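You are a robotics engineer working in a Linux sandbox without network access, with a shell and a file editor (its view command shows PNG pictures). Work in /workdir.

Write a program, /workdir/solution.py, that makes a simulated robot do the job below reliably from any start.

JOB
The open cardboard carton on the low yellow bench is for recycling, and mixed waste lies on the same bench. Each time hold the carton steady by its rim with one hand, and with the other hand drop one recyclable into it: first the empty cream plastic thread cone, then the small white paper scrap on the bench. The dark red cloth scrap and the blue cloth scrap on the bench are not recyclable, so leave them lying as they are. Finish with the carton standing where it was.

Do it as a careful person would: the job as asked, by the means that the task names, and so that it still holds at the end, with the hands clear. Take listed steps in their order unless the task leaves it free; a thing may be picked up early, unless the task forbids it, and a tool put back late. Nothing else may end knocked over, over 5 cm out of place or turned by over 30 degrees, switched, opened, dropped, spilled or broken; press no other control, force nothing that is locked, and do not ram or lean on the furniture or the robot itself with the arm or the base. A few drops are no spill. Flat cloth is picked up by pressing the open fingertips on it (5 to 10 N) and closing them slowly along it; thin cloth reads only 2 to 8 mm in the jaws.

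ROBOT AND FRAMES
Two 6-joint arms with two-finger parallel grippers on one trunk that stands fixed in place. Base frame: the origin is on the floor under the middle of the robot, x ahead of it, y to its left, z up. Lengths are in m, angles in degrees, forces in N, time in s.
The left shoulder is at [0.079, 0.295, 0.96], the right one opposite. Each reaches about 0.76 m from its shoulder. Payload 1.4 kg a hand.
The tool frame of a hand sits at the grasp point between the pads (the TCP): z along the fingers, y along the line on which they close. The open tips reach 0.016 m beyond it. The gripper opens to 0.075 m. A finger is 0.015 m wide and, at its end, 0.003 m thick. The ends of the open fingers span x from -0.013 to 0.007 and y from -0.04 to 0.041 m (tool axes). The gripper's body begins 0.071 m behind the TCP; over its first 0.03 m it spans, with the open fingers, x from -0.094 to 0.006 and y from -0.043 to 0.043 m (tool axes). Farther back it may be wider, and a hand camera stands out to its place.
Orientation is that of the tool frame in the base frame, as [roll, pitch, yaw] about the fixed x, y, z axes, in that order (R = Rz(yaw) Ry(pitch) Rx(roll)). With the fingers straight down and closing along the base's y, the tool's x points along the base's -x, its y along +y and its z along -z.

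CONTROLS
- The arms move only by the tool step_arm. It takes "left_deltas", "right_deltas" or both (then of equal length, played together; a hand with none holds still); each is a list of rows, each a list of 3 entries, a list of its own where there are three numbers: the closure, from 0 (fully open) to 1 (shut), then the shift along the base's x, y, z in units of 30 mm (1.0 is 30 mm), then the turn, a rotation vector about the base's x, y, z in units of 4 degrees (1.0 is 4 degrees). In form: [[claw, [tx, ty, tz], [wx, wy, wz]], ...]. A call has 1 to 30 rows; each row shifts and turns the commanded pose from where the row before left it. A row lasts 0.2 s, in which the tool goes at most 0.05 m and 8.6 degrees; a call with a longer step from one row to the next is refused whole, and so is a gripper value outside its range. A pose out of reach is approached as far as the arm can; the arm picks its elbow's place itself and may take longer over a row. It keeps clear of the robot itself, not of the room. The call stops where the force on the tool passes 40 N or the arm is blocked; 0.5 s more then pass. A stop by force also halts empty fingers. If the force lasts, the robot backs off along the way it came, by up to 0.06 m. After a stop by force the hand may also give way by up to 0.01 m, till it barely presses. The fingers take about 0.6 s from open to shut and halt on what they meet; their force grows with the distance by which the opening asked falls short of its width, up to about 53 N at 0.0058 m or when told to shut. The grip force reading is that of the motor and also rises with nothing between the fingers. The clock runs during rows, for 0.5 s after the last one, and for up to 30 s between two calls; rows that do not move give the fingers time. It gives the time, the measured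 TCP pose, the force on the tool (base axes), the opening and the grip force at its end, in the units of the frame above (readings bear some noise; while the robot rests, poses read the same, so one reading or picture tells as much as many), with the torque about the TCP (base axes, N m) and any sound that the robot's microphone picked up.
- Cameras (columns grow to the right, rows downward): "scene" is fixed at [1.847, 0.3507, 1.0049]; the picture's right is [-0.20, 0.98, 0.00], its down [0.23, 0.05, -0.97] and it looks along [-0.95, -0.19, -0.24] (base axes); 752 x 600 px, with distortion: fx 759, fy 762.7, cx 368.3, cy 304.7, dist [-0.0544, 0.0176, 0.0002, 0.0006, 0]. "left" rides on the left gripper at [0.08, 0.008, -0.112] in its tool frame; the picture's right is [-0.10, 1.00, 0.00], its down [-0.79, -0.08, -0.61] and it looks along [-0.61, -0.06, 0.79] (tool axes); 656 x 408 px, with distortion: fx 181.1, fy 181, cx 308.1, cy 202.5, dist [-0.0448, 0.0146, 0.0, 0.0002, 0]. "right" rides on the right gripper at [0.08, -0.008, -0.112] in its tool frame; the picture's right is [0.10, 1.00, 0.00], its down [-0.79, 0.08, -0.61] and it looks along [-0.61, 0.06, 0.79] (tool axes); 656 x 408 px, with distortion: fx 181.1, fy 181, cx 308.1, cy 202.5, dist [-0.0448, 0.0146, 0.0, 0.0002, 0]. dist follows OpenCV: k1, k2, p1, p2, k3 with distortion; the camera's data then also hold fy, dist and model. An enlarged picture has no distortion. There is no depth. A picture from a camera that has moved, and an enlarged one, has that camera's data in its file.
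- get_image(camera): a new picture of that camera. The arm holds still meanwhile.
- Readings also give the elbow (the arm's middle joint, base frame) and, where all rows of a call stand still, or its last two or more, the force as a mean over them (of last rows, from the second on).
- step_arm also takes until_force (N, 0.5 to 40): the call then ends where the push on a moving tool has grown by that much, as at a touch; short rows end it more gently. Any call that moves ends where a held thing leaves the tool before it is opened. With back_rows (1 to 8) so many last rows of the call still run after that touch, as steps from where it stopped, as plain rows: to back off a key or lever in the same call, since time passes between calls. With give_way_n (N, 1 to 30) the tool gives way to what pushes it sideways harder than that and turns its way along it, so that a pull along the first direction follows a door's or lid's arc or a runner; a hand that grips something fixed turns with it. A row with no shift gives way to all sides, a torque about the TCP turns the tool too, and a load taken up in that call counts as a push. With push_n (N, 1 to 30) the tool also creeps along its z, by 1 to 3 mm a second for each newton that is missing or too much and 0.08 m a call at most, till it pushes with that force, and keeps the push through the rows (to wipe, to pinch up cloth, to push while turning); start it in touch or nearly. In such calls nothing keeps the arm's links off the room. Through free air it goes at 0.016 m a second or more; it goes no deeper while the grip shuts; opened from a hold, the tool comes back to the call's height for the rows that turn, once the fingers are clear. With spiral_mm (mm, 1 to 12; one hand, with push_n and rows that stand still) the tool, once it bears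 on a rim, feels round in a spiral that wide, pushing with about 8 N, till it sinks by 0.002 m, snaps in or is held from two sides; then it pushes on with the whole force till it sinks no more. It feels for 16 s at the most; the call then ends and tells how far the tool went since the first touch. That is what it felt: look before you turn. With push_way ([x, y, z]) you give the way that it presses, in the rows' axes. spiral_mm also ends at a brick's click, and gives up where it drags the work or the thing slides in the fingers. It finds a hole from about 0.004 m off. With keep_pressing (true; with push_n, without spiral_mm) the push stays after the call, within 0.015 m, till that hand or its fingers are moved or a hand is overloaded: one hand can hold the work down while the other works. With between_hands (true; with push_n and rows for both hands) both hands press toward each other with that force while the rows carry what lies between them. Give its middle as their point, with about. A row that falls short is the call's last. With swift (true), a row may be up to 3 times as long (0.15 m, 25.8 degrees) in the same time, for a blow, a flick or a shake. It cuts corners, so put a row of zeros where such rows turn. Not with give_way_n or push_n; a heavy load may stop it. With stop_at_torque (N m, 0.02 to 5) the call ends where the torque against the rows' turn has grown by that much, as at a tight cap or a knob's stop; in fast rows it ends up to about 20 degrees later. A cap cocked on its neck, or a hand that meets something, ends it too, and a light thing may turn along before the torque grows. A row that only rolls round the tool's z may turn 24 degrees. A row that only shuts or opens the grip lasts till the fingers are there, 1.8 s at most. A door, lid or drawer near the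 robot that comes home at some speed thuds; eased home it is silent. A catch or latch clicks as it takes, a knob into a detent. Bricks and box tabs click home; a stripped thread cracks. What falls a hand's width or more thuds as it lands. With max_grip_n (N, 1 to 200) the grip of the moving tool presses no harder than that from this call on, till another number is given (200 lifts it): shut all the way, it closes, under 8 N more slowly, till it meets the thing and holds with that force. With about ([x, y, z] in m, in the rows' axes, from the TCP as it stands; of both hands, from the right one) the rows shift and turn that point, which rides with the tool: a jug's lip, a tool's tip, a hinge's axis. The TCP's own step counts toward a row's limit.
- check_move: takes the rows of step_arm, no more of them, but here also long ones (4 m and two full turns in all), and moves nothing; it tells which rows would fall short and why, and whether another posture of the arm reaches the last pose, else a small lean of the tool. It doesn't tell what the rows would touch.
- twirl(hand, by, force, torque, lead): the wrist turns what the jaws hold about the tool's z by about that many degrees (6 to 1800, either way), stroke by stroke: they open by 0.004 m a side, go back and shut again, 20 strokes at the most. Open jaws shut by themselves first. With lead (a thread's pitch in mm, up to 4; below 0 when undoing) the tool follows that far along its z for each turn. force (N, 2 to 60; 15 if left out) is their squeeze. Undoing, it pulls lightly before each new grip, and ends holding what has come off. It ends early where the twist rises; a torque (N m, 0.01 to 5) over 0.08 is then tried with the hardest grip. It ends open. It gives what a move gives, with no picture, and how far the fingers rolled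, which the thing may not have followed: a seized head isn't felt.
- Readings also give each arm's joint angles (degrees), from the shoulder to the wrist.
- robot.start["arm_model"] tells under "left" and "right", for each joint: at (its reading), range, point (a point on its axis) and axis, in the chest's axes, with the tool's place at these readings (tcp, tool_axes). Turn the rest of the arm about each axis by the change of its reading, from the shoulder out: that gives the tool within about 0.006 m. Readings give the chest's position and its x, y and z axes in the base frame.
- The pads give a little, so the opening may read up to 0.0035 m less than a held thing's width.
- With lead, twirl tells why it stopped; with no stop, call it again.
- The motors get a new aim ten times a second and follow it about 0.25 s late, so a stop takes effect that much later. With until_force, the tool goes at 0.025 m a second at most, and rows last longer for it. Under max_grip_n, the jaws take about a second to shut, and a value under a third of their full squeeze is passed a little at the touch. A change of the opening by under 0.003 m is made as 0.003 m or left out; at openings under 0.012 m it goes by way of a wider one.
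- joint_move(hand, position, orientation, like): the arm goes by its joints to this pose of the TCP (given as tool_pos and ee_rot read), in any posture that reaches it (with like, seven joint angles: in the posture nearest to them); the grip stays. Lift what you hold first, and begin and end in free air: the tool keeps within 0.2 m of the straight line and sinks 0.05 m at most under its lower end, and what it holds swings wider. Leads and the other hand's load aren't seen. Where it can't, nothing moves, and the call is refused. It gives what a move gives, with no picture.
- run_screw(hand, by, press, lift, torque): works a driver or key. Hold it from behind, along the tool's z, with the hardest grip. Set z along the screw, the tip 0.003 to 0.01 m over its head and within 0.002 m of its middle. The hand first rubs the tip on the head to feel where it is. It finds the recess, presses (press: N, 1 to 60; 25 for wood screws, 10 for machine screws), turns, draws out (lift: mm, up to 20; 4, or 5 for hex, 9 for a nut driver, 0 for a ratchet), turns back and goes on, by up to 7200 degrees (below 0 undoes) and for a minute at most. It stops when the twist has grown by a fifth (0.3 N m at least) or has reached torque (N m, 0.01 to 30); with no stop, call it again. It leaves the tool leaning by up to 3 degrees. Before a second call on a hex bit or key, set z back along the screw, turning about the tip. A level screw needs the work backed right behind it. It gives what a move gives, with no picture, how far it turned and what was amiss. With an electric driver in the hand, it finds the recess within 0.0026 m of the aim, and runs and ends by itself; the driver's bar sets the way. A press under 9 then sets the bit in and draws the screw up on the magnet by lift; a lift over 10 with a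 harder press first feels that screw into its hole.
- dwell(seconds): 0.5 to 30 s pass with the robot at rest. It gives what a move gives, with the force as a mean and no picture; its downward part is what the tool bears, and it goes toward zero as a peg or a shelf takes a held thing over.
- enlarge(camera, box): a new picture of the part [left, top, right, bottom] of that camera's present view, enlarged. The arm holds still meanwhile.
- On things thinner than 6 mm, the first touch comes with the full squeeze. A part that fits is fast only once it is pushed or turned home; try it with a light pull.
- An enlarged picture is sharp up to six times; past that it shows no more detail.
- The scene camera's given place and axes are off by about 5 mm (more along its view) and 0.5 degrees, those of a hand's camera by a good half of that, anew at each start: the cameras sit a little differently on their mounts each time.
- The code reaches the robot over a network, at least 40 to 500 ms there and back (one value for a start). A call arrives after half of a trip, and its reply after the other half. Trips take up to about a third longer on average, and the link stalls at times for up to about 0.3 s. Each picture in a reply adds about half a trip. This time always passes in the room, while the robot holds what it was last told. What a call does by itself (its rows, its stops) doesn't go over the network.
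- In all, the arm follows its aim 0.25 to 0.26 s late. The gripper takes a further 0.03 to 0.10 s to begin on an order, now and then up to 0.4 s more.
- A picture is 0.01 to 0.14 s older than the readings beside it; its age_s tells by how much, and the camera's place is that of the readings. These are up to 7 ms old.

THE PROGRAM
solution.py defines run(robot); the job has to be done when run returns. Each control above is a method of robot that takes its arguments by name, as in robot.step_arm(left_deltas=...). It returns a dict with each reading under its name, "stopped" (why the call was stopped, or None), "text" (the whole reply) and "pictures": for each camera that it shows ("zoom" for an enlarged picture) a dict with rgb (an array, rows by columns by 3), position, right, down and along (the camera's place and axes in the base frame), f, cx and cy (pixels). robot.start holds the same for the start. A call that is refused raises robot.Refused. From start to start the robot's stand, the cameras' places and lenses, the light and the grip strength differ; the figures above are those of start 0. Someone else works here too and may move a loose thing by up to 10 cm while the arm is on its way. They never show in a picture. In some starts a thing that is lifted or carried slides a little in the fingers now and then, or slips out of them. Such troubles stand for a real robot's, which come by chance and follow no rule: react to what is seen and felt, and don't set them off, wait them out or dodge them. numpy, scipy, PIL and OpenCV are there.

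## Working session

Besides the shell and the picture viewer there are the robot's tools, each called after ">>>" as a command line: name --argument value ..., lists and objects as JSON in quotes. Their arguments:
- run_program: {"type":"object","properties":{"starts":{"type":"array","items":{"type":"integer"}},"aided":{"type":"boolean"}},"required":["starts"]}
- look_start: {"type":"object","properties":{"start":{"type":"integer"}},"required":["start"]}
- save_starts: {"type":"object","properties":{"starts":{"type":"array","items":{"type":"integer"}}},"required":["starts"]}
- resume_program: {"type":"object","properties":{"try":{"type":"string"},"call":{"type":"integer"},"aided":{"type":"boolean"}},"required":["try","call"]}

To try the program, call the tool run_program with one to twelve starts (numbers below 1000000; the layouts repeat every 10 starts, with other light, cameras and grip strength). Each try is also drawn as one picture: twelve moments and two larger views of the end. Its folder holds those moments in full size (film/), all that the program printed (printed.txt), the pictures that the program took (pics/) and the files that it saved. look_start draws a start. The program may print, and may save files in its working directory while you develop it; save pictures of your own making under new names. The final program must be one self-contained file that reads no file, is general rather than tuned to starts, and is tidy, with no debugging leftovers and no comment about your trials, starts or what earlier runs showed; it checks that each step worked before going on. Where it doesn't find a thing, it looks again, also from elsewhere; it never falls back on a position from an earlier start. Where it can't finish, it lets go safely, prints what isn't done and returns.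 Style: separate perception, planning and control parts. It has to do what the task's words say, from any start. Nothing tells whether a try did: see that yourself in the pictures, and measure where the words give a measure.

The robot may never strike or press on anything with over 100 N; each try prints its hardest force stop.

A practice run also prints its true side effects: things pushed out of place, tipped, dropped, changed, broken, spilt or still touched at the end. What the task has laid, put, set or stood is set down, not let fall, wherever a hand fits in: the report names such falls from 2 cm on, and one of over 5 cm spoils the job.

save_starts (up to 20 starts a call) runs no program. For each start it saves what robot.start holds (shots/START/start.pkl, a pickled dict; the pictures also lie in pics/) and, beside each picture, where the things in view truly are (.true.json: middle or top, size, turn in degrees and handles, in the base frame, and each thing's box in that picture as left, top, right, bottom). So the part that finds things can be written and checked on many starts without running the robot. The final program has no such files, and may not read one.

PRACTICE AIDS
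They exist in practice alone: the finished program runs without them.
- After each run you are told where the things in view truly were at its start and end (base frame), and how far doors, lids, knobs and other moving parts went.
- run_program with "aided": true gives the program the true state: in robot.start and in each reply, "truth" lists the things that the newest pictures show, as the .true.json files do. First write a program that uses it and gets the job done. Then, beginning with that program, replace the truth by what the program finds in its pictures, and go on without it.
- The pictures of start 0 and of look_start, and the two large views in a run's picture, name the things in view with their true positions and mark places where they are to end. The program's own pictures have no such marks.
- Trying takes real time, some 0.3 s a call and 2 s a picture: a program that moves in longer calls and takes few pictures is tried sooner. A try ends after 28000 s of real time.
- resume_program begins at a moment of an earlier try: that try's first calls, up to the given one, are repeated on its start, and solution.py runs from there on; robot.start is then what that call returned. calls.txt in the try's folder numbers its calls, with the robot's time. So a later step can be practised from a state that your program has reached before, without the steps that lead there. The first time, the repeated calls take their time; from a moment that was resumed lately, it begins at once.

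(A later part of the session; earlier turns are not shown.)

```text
truly, at the start (base frame, m): open thread carton middle [0.522, 0.028, 0.501], turned -84.0 degrees; empty thread cone middle [0.48, -0.13, 0.457], turned -90.0 degrees; paper scrap middle [0.47, 0.22, 0.404], turned -90.0 degrees; cloth scrap middle [0.59, 0.25, 0.403], turned -90.0 degrees; cloth scrap middle [0.629, 0.18, 0.403], turned -90.0 degrees; coverstitch machine looper cover middle [0.29, 0.478, 0.772], turned to 0.0 degrees (shut 0.0, open 85.0); coverstitch machine power switch middle [0.45, 0.39, 0.639], turned to 0.0 degrees (shut 0.0, open 90.0); coverstitch machine stitch dial middle [0.42, 0.5, 0.88], turned to 70.0 degrees (shut 0.0, open 140.0); coverstitch machine third tension knob middle [0.36, 0.509, 0.999], turned to 90.0 degrees (shut 0.0, open 180.0); coverstitch machine second tension knob middle [0.31, 0.509, 1.002], turned to 90.0 degrees (shut 0.0, open 180.0); coverstitch machine first tension knob middle [0.26, 0.509, 1.005], turned to 90.0 degrees (shut 0.0, open 180.0)
truly, at the end (base frame, m): open thread carton middle [0.521, 0.029, 0.501], turned -85.0 degrees; empty thread cone middle [0.632, 0.075, 0.461], turned -92.0 degrees; paper scrap middle [0.526, 0.08, 0.408], turned -57.0 degrees; cloth scrap middle [0.59, 0.25, 0.403], turned -90.0 degrees; cloth scrap middle [0.629, 0.18, 0.403], turned -90.0 degrees; coverstitch machine power switch middle [0.45, 0.39, 0.639], turned to 0.0 degrees (shut 0.0, open 90.0); coverstitch machine looper cover middle [0.29, 0.478, 0.772], turned to 0.0 degrees (shut 0.0, open 85.0); coverstitch machine stitch dial middle [0.42, 0.5, 0.88], turned to 70.0 degrees (shut 0.0, open 140.0); coverstitch machine third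 tension knob middle [0.36, 0.509, 0.999], turned to 90.0 degrees (shut 0.0, open 180.0); coverstitch machine second tension knob middle [0.31, 0.509, 1.002], turned to 90.0 degrees (shut 0.0, open 180.0); bundle bench middle [0.545, 0.035, 0.29], turned -90.0 degrees; coverstitch machine first tension knob middle [0.26, 0.509, 1.005], turned to 90.0 degrees (shut 0.0, open 180.0)
truly, parts that move: coverstitch machine looper cover turns from 0 (shut) to 85 (open) degrees: 0 at the start, 0 to 0 on the way, 0 at the end; coverstitch machine power switch turns from 0 (shut) to 90 (open) degrees: 0 at the start, 0 to 0 on the way, 0 at the end; coverstitch machine stitch dial turns from 0 (shut) to 140 (open) degrees: 70 at the start, 70 to 70 on the way, 70 at the end; coverstitch machine third tension knob turns from 0 (shut) to 180 (open) degrees: 90 at the start, 90 to 90 on the way, 90 at the end; coverstitch machine second tension knob turns from 0 (shut) to 180 (open) degrees: 90 at the start, 90 to 90 on the way, 90 at the end; coverstitch machine first tension knob turns from 0 (shut) to 180 (open) degrees: 90 at the start, 90 to 90 on the way, 90 at the end

start 208: the program ran to its end; ended at 174 s after 84 calls; force stops 0; side effects: none; picture: runs/025_start208/film.png
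truly, at the start (base frame, m): open thread carton middle [0.472, 0.028, 0.501], turned -84.0 degrees; empty thread cone middle [0.43, -0.13, 0.457], turned -90.0 degrees; paper scrap middle [0.42, 0.22, 0.404], turned -90.0 degrees; cloth scrap middle [0.54, 0.25, 0.403], turned -90.0 degrees; cloth scrap middle [0.579, 0.18, 0.403], turned -90.0 degrees; coverstitch machine stitch dial middle [0.37, 0.5, 0.88], turned to 70.0 degrees (shut 0.0, open 140.0); coverstitch machine looper cover middle [0.24, 0.478, 0.772], turned to 0.0 degrees (shut 0.0, open 85.0); coverstitch machine third tension knob middle [0.31, 0.509, 0.999], turned to 90.0 degrees (shut 0.0, open 180.0); coverstitch machine second tension knob middle [0.26, 0.509, 1.002], turned to 90.0 degrees (shut 0.0, open 180.0); coverstitch machine power switch middle [0.4, 0.39, 0.639], turned to 0.0 degrees (shut 0.0, open 90.0); coverstitch machine first tension knob middle [0.21, 0.509, 1.005], turned to 90.0 degrees (shut 0.0, open 180.0); coverstitch machine hand wheel middle [0.447, 0.57, 0.93], turned to -0.0 degrees (shut 0.0, open 360.0); coverstitch machine needle bar middle [0.12, 0.55, 0.886], slid to 0.0 (shut 0.0, open 0.024); coverstitch machine presser foot middle [0.12, 0.565, 0.863], slid to 0.012 (shut 0.0, open 0.012)
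truly, at the end (base frame, m): open thread carton middle [0.472, 0.03, 0.501], turned -84.0 degrees; empty thread cone middle [0.543, 0.04, 0.461], turned -81.0 degrees; paper scrap middle [0.558, 0.084, 0.408], turned -101.0 degrees; cloth scrap middle [0.54, 0.25, 0.403], turned -90.0 degrees; cloth scrap middle [0.579, 0.18, 0.403], turned -90.0 degrees; coverstitch machine power switch middle [0.4, 0.39, 0.639], turned to 0.0 degrees (shut 0.0, open 90.0); coverstitch machine looper cover middle [0.24, 0.478, 0.772], turned to 0.0 degrees (shut 0.0, open 85.0); coverstitch machine stitch dial middle [0.37, 0.5, 0.88], turned to 70.0 degrees (shut 0.0, open 140.0); coverstitch machine hand wheel middle [0.447, 0.57, 0.93], turned to -0.0 degrees (shut 0.0, open 360.0); coverstitch machine third tension knob middle [0.31, 0.509, 0.999], turned to 90.0 degrees (shut 0.0, open 180.0); bundle bench middle [0.495, 0.035, 0.29], turned -90.0 degrees; coverstitch machine second tension knob middle [0.26, 0.509, 1.002], turned to 90.0 degrees (shut 0.0, open 180.0); coverstitch machine first tension knob middle [0.21, 0.509, 1.005], turned to 90.0 degrees (shut 0.0, open 180.0)
truly, parts that move: coverstitch machine stitch dial turns from 0 (shut) to 140 (open) degrees: 70 at the start, 70 to 70 on the way, 70 at the end; coverstitch machine looper cover turns from 0 (shut) to 85 (open) degrees: 0 at the start, 0 to 0 on the way, 0 at the end; coverstitch machine third tension knob turns from 0 (shut) to 180 (open) degrees: 90 at the start, 90 to 90 on the way, 90 at the end; coverstitch machine second tension knob turns from 0 (shut) to 180 (open) degrees: 90 at the start, 90 to 90 on the way, 90 at the end; coverstitch machine power switch turns from 0 (shut) to 90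 (open) degrees: 0 at the start, 0 to 0 on the way, 0 at the end; coverstitch machine first tension knob turns from 0 (shut) to 180 (open) degrees: 90 at the start, 90 to 90 on the way, 90 at the end; coverstitch machine hand wheel turns from 0 (shut) to 360 (open) degrees: -0 at the start, -0 to -0 on the way, -0 at the end; coverstitch machine needle bar slides from 0 (shut) to 24 (open) mm: 0 at the start, 0 to 0 on the way, 0 at the end

start 209: the program ran to its end; ended at 144 s after 85 calls; force stops 0; side effects: none; picture: runs/025_start209/film.png
truly, at the start (base frame, m): open thread carton middle [0.522, 0.028, 0.501], turned -84.0 degrees; empty thread cone middle [0.48, -0.13, 0.457], turned -90.0 degrees; paper scrap middle [0.47, 0.22, 0.404], turned -90.0 degrees; cloth scrap middle [0.59, 0.25, 0.403], turned -90.0 degrees; cloth scrap middle [0.629, 0.18, 0.403], turned -90.0 degrees; coverstitch machine looper cover middle [0.29, 0.478, 0.772], turned to 0.0 degrees (shut 0.0, open 85.0); coverstitch machine stitch dial middle [0.42, 0.5, 0.88], turned to 70.0 degrees (shut 0.0, open 140.0); coverstitch machine power switch middle [0.45, 0.39, 0.639], turned to 0.0 degrees (shut 0.0, open 90.0); coverstitch machine third tension knob middle [0.36, 0.509, 0.999], turned to 90.0 degrees (shut 0.0, open 180.0); coverstitch machine second tension knob middle [0.31, 0.509, 1.002], turned to 90.0 degrees (shut 0.0, open 180.0); coverstitch machine first tension knob middle [0.26, 0.509, 1.005], turned to 90.0 degrees (shut 0.0, open 180.0); coverstitch machine needle bar middle [0.17, 0.55, 0.886], slid to 0.0 (shut 0.0, open 0.024); coverstitch machine hand wheel middle [0.497, 0.57, 0.93], turned to -0.0 degrees (shut 0.0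, open 360.0); coverstitch machine presser foot middle [0.17, 0.565, 0.863], slid to 0.012 (shut 0.0, open 0.012)
truly, at the end (base frame, m): open thread carton middle [0.522, 0.031, 0.501], turned -84.0 degrees; empty thread cone middle [0.633, 0.09, 0.461], turned -91.0 degrees; paper scrap middle [0.605, 0.053, 0.408], turned -132.0 degrees; cloth scrap middle [0.59, 0.25, 0.403], turned -90.0 degrees; cloth scrap middle [0.629, 0.18, 0.403], turned -90.0 degrees; coverstitch machine power switch middle [0.45, 0.39, 0.639], turned to 0.0 degrees (shut 0.0, open 90.0); coverstitch machine looper cover middle [0.29, 0.478, 0.772], turned to 0.0 degrees (shut 0.0, open 85.0); coverstitch machine stitch dial middle [0.42, 0.5, 0.88], turned to 70.0 degrees (shut 0.0, open 140.0); coverstitch machine third tension knob middle [0.36, 0.509, 0.999], turned to 90.0 degrees (shut 0.0, open 180.0); bundle bench middle [0.545, 0.035, 0.29], turned -90.0 degrees; coverstitch machine second tension knob middle [0.31, 0.509, 1.002], turned to 90.0 degrees (shut 0.0, open 180.0); coverstitch machine first tension knob middle [0.26, 0.509, 1.005], turned to 90.0 degrees (shut 0.0, open 180.0)
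truly, parts that move: coverstitch machine looper cover turns from 0 (shut) to 85 (open) degrees: 0 at the start, 0 to 0 on the way, 0 at the end; coverstitch machine stitch dial turns from 0 (shut) to 140 (open) degrees: 70 at the start, 70 to 70 on the way, 70 at the end; coverstitch machine power switch turns from 0 (shut) to 90 (open) degrees: 0 at the start, 0 to 0 on the way, 0 at the end; coverstitch machine third tension knob turns from 0 (shut) to 180 (open) degrees: 90 at the start, 90 to 90 on the way, 90 at the end; coverstitch machine second tension knob turns from 0 (shut) to 180 (open) degrees: 90 at the start, 90 to 90 on the way, 90 at the end; coverstitch machine first tension knob turns from 0 (shut) to 180 (open) degrees: 90 at the start, 90 to 90 on the way, 90 at the end; coverstitch machine needle bar slides from 0 (shut) to 24 (open) mm: 0 at the start, 0 to 0 on the way, 0 at the end; coverstitch machine hand wheel turns from 0 (shut) to 360 (open) degrees: -0 at the start, -0 to -0 on the way, -0 at the end

start 210: the program ran to its end; ended at 144 s after 80 calls; force stops 0; side effects: none; picture: runs/025_start210/film.png
truly, at the start (base frame, m): open thread carton middle [0.422, 0.028, 0.501], turned -84.0 degrees; empty thread cone middle [0.38, -0.13, 0.457], turned -90.0 degrees; paper scrap middle [0.37, 0.22, 0.404], turned -90.0 degrees; cloth scrap middle [0.49, 0.25, 0.403], turned -90.0 degrees; cloth scrap middle [0.529, 0.18, 0.403], turned -90.0 degrees; coverstitch machine stitch dial middle [0.32, 0.5, 0.88], turned to 70.0 degrees (shut 0.0, open 140.0); coverstitch machine third tension knob middle [0.26, 0.509, 0.999], turned to 90.0 degrees (shut 0.0, open 180.0); coverstitch machine power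 switch middle [0.35, 0.39, 0.639], turned to 0.0 degrees (shut 0.0, open 90.0); coverstitch machine hand wheel middle [0.397, 0.57, 0.93], turned to -0.0 degrees (shut 0.0, open 360.0); coverstitch machine looper cover middle [0.19, 0.478, 0.772], turned to 0.0 degrees (shut 0.0, open 85.0); coverstitch machine second tension knob middle [0.21, 0.509, 1.002], turned to 90.0 degrees (shut 0.0, open 180.0); coverstitch machine first tension knob middle [0.16, 0.509, 1.005], turned to 90.0 degrees (shut 0.0, open 180.0); coverstitch machine needle bar middle [0.07, 0.55, 0.886], slid to 0.0 (shut 0.0, open 0.024); coverstitch machine presser foot middle [0.07, 0.565, 0.863], slid to 0.012 (shut 0.0, open 0.012)
truly, at the end (base frame, m): open thread carton middle [0.422, 0.028, 0.501], turned -84.0 degrees; empty thread cone middle [0.482, 0.034, 0.461], turned -85.0 degrees; paper scrap middle [0.495, 0.078, 0.408], turned -118.0 degrees; cloth scrap middle [0.49, 0.25, 0.403], turned -90.0 degrees; cloth scrap middle [0.529, 0.18, 0.403], turned -90.0 degrees; coverstitch machine power switch middle [0.35, 0.39, 0.639], turned to 0.0 degrees (shut 0.0, open 90.0); coverstitch machine looper cover middle [0.19, 0.478, 0.772], turned to 0.0 degrees (shut 0.0, open 85.0); coverstitch machine stitch dial middle [0.32, 0.5, 0.88], turned to 70.0 degrees (shut 0.0, open 140.0); coverstitch machine hand wheel middle [0.397, 0.57, 0.93], turned to -0.0 degrees (shut 0.0, open 360.0); coverstitch machine third tension knob middle [0.26, 0.509, 0.999], turned to 90.0 degrees (shut 0.0, open 180.0); coverstitch machine second tension knob middle [0.21, 0.509, 1.002], turned to 90.0 degrees (shut 0.0, open 180.0); bundle bench middle [0.445, 0.035, 0.29], turned -90.0 degrees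; coverstitch machine first tension knob middle [0.16, 0.509, 1.005], turned to 90.0 degrees (shut 0.0, open 180.0)
truly, parts that move: coverstitch machine stitch dial turns from 0 (shut) to 140 (open) degrees: 70 at the start, 70 to 70 on the way, 70 at the end; coverstitch machine third tension knob turns from 0 (shut) to 180 (open) degrees: 90 at the start, 90 to 90 on the way, 90 at the end; coverstitch machine power switch turns from 0 (shut) to 90 (open) degrees: 0 at the start, 0 to 0 on the way, 0 at the end; coverstitch machine hand wheel turns from 0 (shut) to 360 (open) degrees: -0 at the start, -0 to -0 on the way, -0 at the end; coverstitch machine looper cover turns from 0 (shut) to 85 (open) degrees: 0 at the start, 0 to 0 on the way, 0 at the end; coverstitch machine second tension knob turns from 0 (shut) to 180 (open) degrees: 90 at the start, 90 to 90 on the way, 90 at the end; coverstitch machine first tension knob turns from 0 (shut) to 180 (open) degrees: 90 at the start, 90 to 90 on the way, 90 at the end; coverstitch machine needle bar slides from 0 (shut) to 24 (open) mm: 0 at the start, 0 to 0 on the way, 0 at the end

start 211: the program ran to its end; ended at 159 s after 82 calls; force stops 0; side effects: none; picture: runs/025_start211/film.png
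truly, at the start (base frame, m): open thread carton middle [0.522, 0.028, 0.501], turned -84.0 degrees; empty thread cone middle [0.48, -0.13, 0.457], turned -90.0 degrees; paper scrap middle [0.47, 0.22, 0.404], turned -90.0 degrees; cloth scrap middle [0.59, 0.25, 0.403], turned -90.0 degrees; cloth scrap middle [0.629, 0.18, 0.403], turned -90.0 degrees; coverstitch machine power switch middle [0.45, 0.39, 0.639], turned to 0.0 degrees (shut 0.0, open 90.0); coverstitch machine stitch dial middle [0.42, 0.5, 0.88], turned to 70.0 degrees (shut 0.0, open 140.0); coverstitch machine looper cover middle [0.29, 0.478, 0.772], turned to 0.0 degrees (shut 0.0, open 85.0); coverstitch machine third tension knob middle [0.36, 0.509, 0.999], turned to 90.0 degrees (shut 0.0, open 180.0); coverstitch machine second tension knob middle [0.31, 0.509, 1.002], turned to 90.0 degrees (shut 0.0, open 180.0); coverstitch machine hand wheel middle [0.497, 0.57, 0.93], turned to -0.0 degrees (shut 0.0, open 360.0); coverstitch machine first tension knob middle [0.26, 0.509, 1.005], turned to 90.0 degrees (shut 0.0, open 180.0); coverstitch machine needle bar middle [0.17, 0.55, 0.886], slid to 0.0 (shut 0.0, open 0.024); coverstitch machine presser foot middle [0.17, 0.565, 0.863], slid to 0.012 (shut 0.0, open 0.012)
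truly, at the end (base frame, m): open thread carton middle [0.522, 0.031, 0.501], turned -85.0 degrees; empty thread cone middle [0.631, 0.09, 0.461], turned -65.0 degrees; paper scrap middle [0.599, 0.036, 0.408], turned 73.0 degrees; cloth scrap middle [0.59, 0.25, 0.403], turned -90.0 degrees; cloth scrap middle [0.629, 0.18, 0.403], turned -90.0 degrees; coverstitch machine power switch middle [0.45, 0.39, 0.639], turned to 0.0 degrees (shut 0.0, open 90.0); coverstitch machine looper cover middle [0.29, 0.478, 0.772], turned to 0.0 degrees (shut 0.0, open 85.0); coverstitch machine stitch dial middle [0.42, 0.5, 0.88], turned to 70.0 degrees (shut 0.0, open 140.0); coverstitch machine third tension knob middle [0.36, 0.509, 0.999], turned to 90.0 degrees (shut 0.0, open 180.0); coverstitch machine hand wheel middle [0.497, 0.57, 0.93], turned to -0.0 degrees (shut 0.0, open 360.0); coverstitch machine second tension knob middle [0.31, 0.509, 1.002], turned to 90.0 degrees (shut 0.0, open 180.0); bundle bench middle [0.545, 0.035, 0.29], turned -90.0 degrees; coverstitch machine first tension knob middle [0.26, 0.509, 1.005], turned to 90.0 degrees (shut 0.0, open 180.0)
truly, parts that move: coverstitch machine power switch turns from 0 (shut) to 90 (open) degrees: 0 at the start, 0 to 0 on the way, 0 at the end; coverstitch machine stitch dial turns from 0 (shut) to 140 (open) degrees: 70 at the start, 70 to 70 on the way, 70 at the end; coverstitch machine looper cover turns from 0 (shut) to 85 (open) degrees: 0 at the start, 0 to 0 on the way, 0 at the end; coverstitch machine third tension knob turns from 0 (shut) to 180 (open) degrees: 90 at the start, 90 to 90 on the way, 90 at the end; coverstitch machine second tension knob turns from 0 (shut) to 180 (open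) degrees: 90 at the start, 90 to 90 on the way, 90 at the end; coverstitch machine hand wheel turns from 0 (shut) to 360 (open) degrees: -0 at the start, -0 to -0 on the way, -0 at the end; coverstitch machine first tension knob turns from 0 (shut) to 180 (open) degrees: 90 at the start, 90 to 90 on the way, 90 at the end; coverstitch machine needle bar slides from 0 (shut) to 24 (open) mm: 0 at the start, 0 to 0 on the way, 0 at the end
Starting over with the paper scrap: the left arm was stopped: stopped in row 4 (left hand): the held thing left the tool; the commanded pose is now the measured one.
```

```bash
cd /workdir && cmp solution.py runs/025_start211/solution.py && echo same && sed -n '62,82p' runs/025_start211/calls.txt | cut -c1-60 | paste -sd'|'
```

```text
same
62 119.2 s step_arm|63 120.2 s step_arm|64 121.2 s step_arm|65 122.1 s step_arm|66 123.1 s step_arm|67 124.0 s step_arm|68 127.7 s step_arm|69 128.9 s dwell|70 130.7 s step_arm|71 136.7 s step_arm|72 139.6 s step_arm|73 141.8 s dwell|74 144.8 s step_arm|75 146.3 s step_arm|76 147.7 s step_arm|77 149.7 s step_arm|78 151.5 s step_arm|79 153.7 s step_arm|80 154.0 s get_image|81 158.2 s step_arm|82 158.4 s get_image
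```

View /workdir/runs/025_start211/film.png

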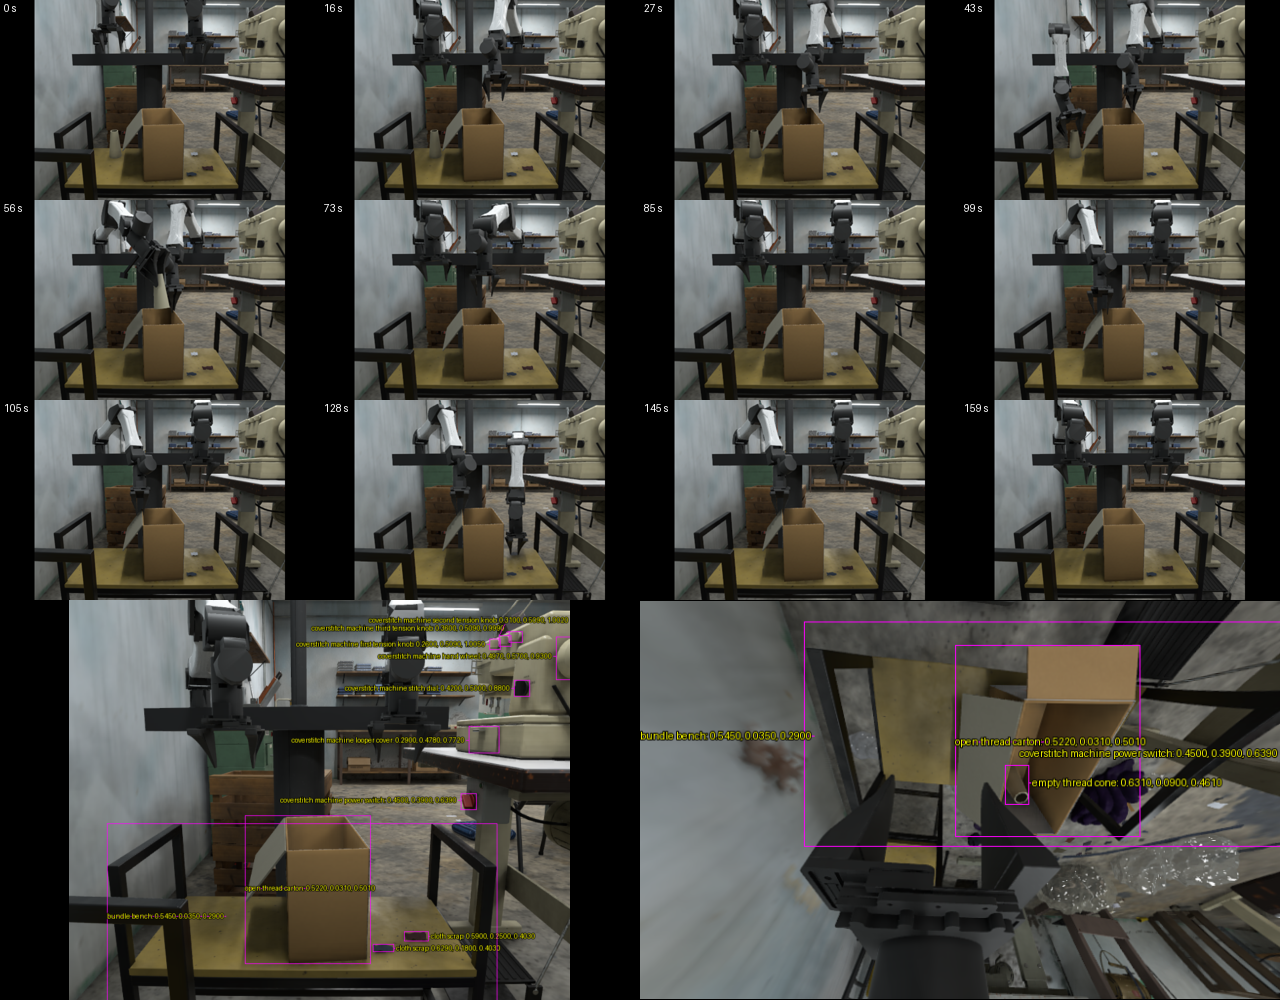

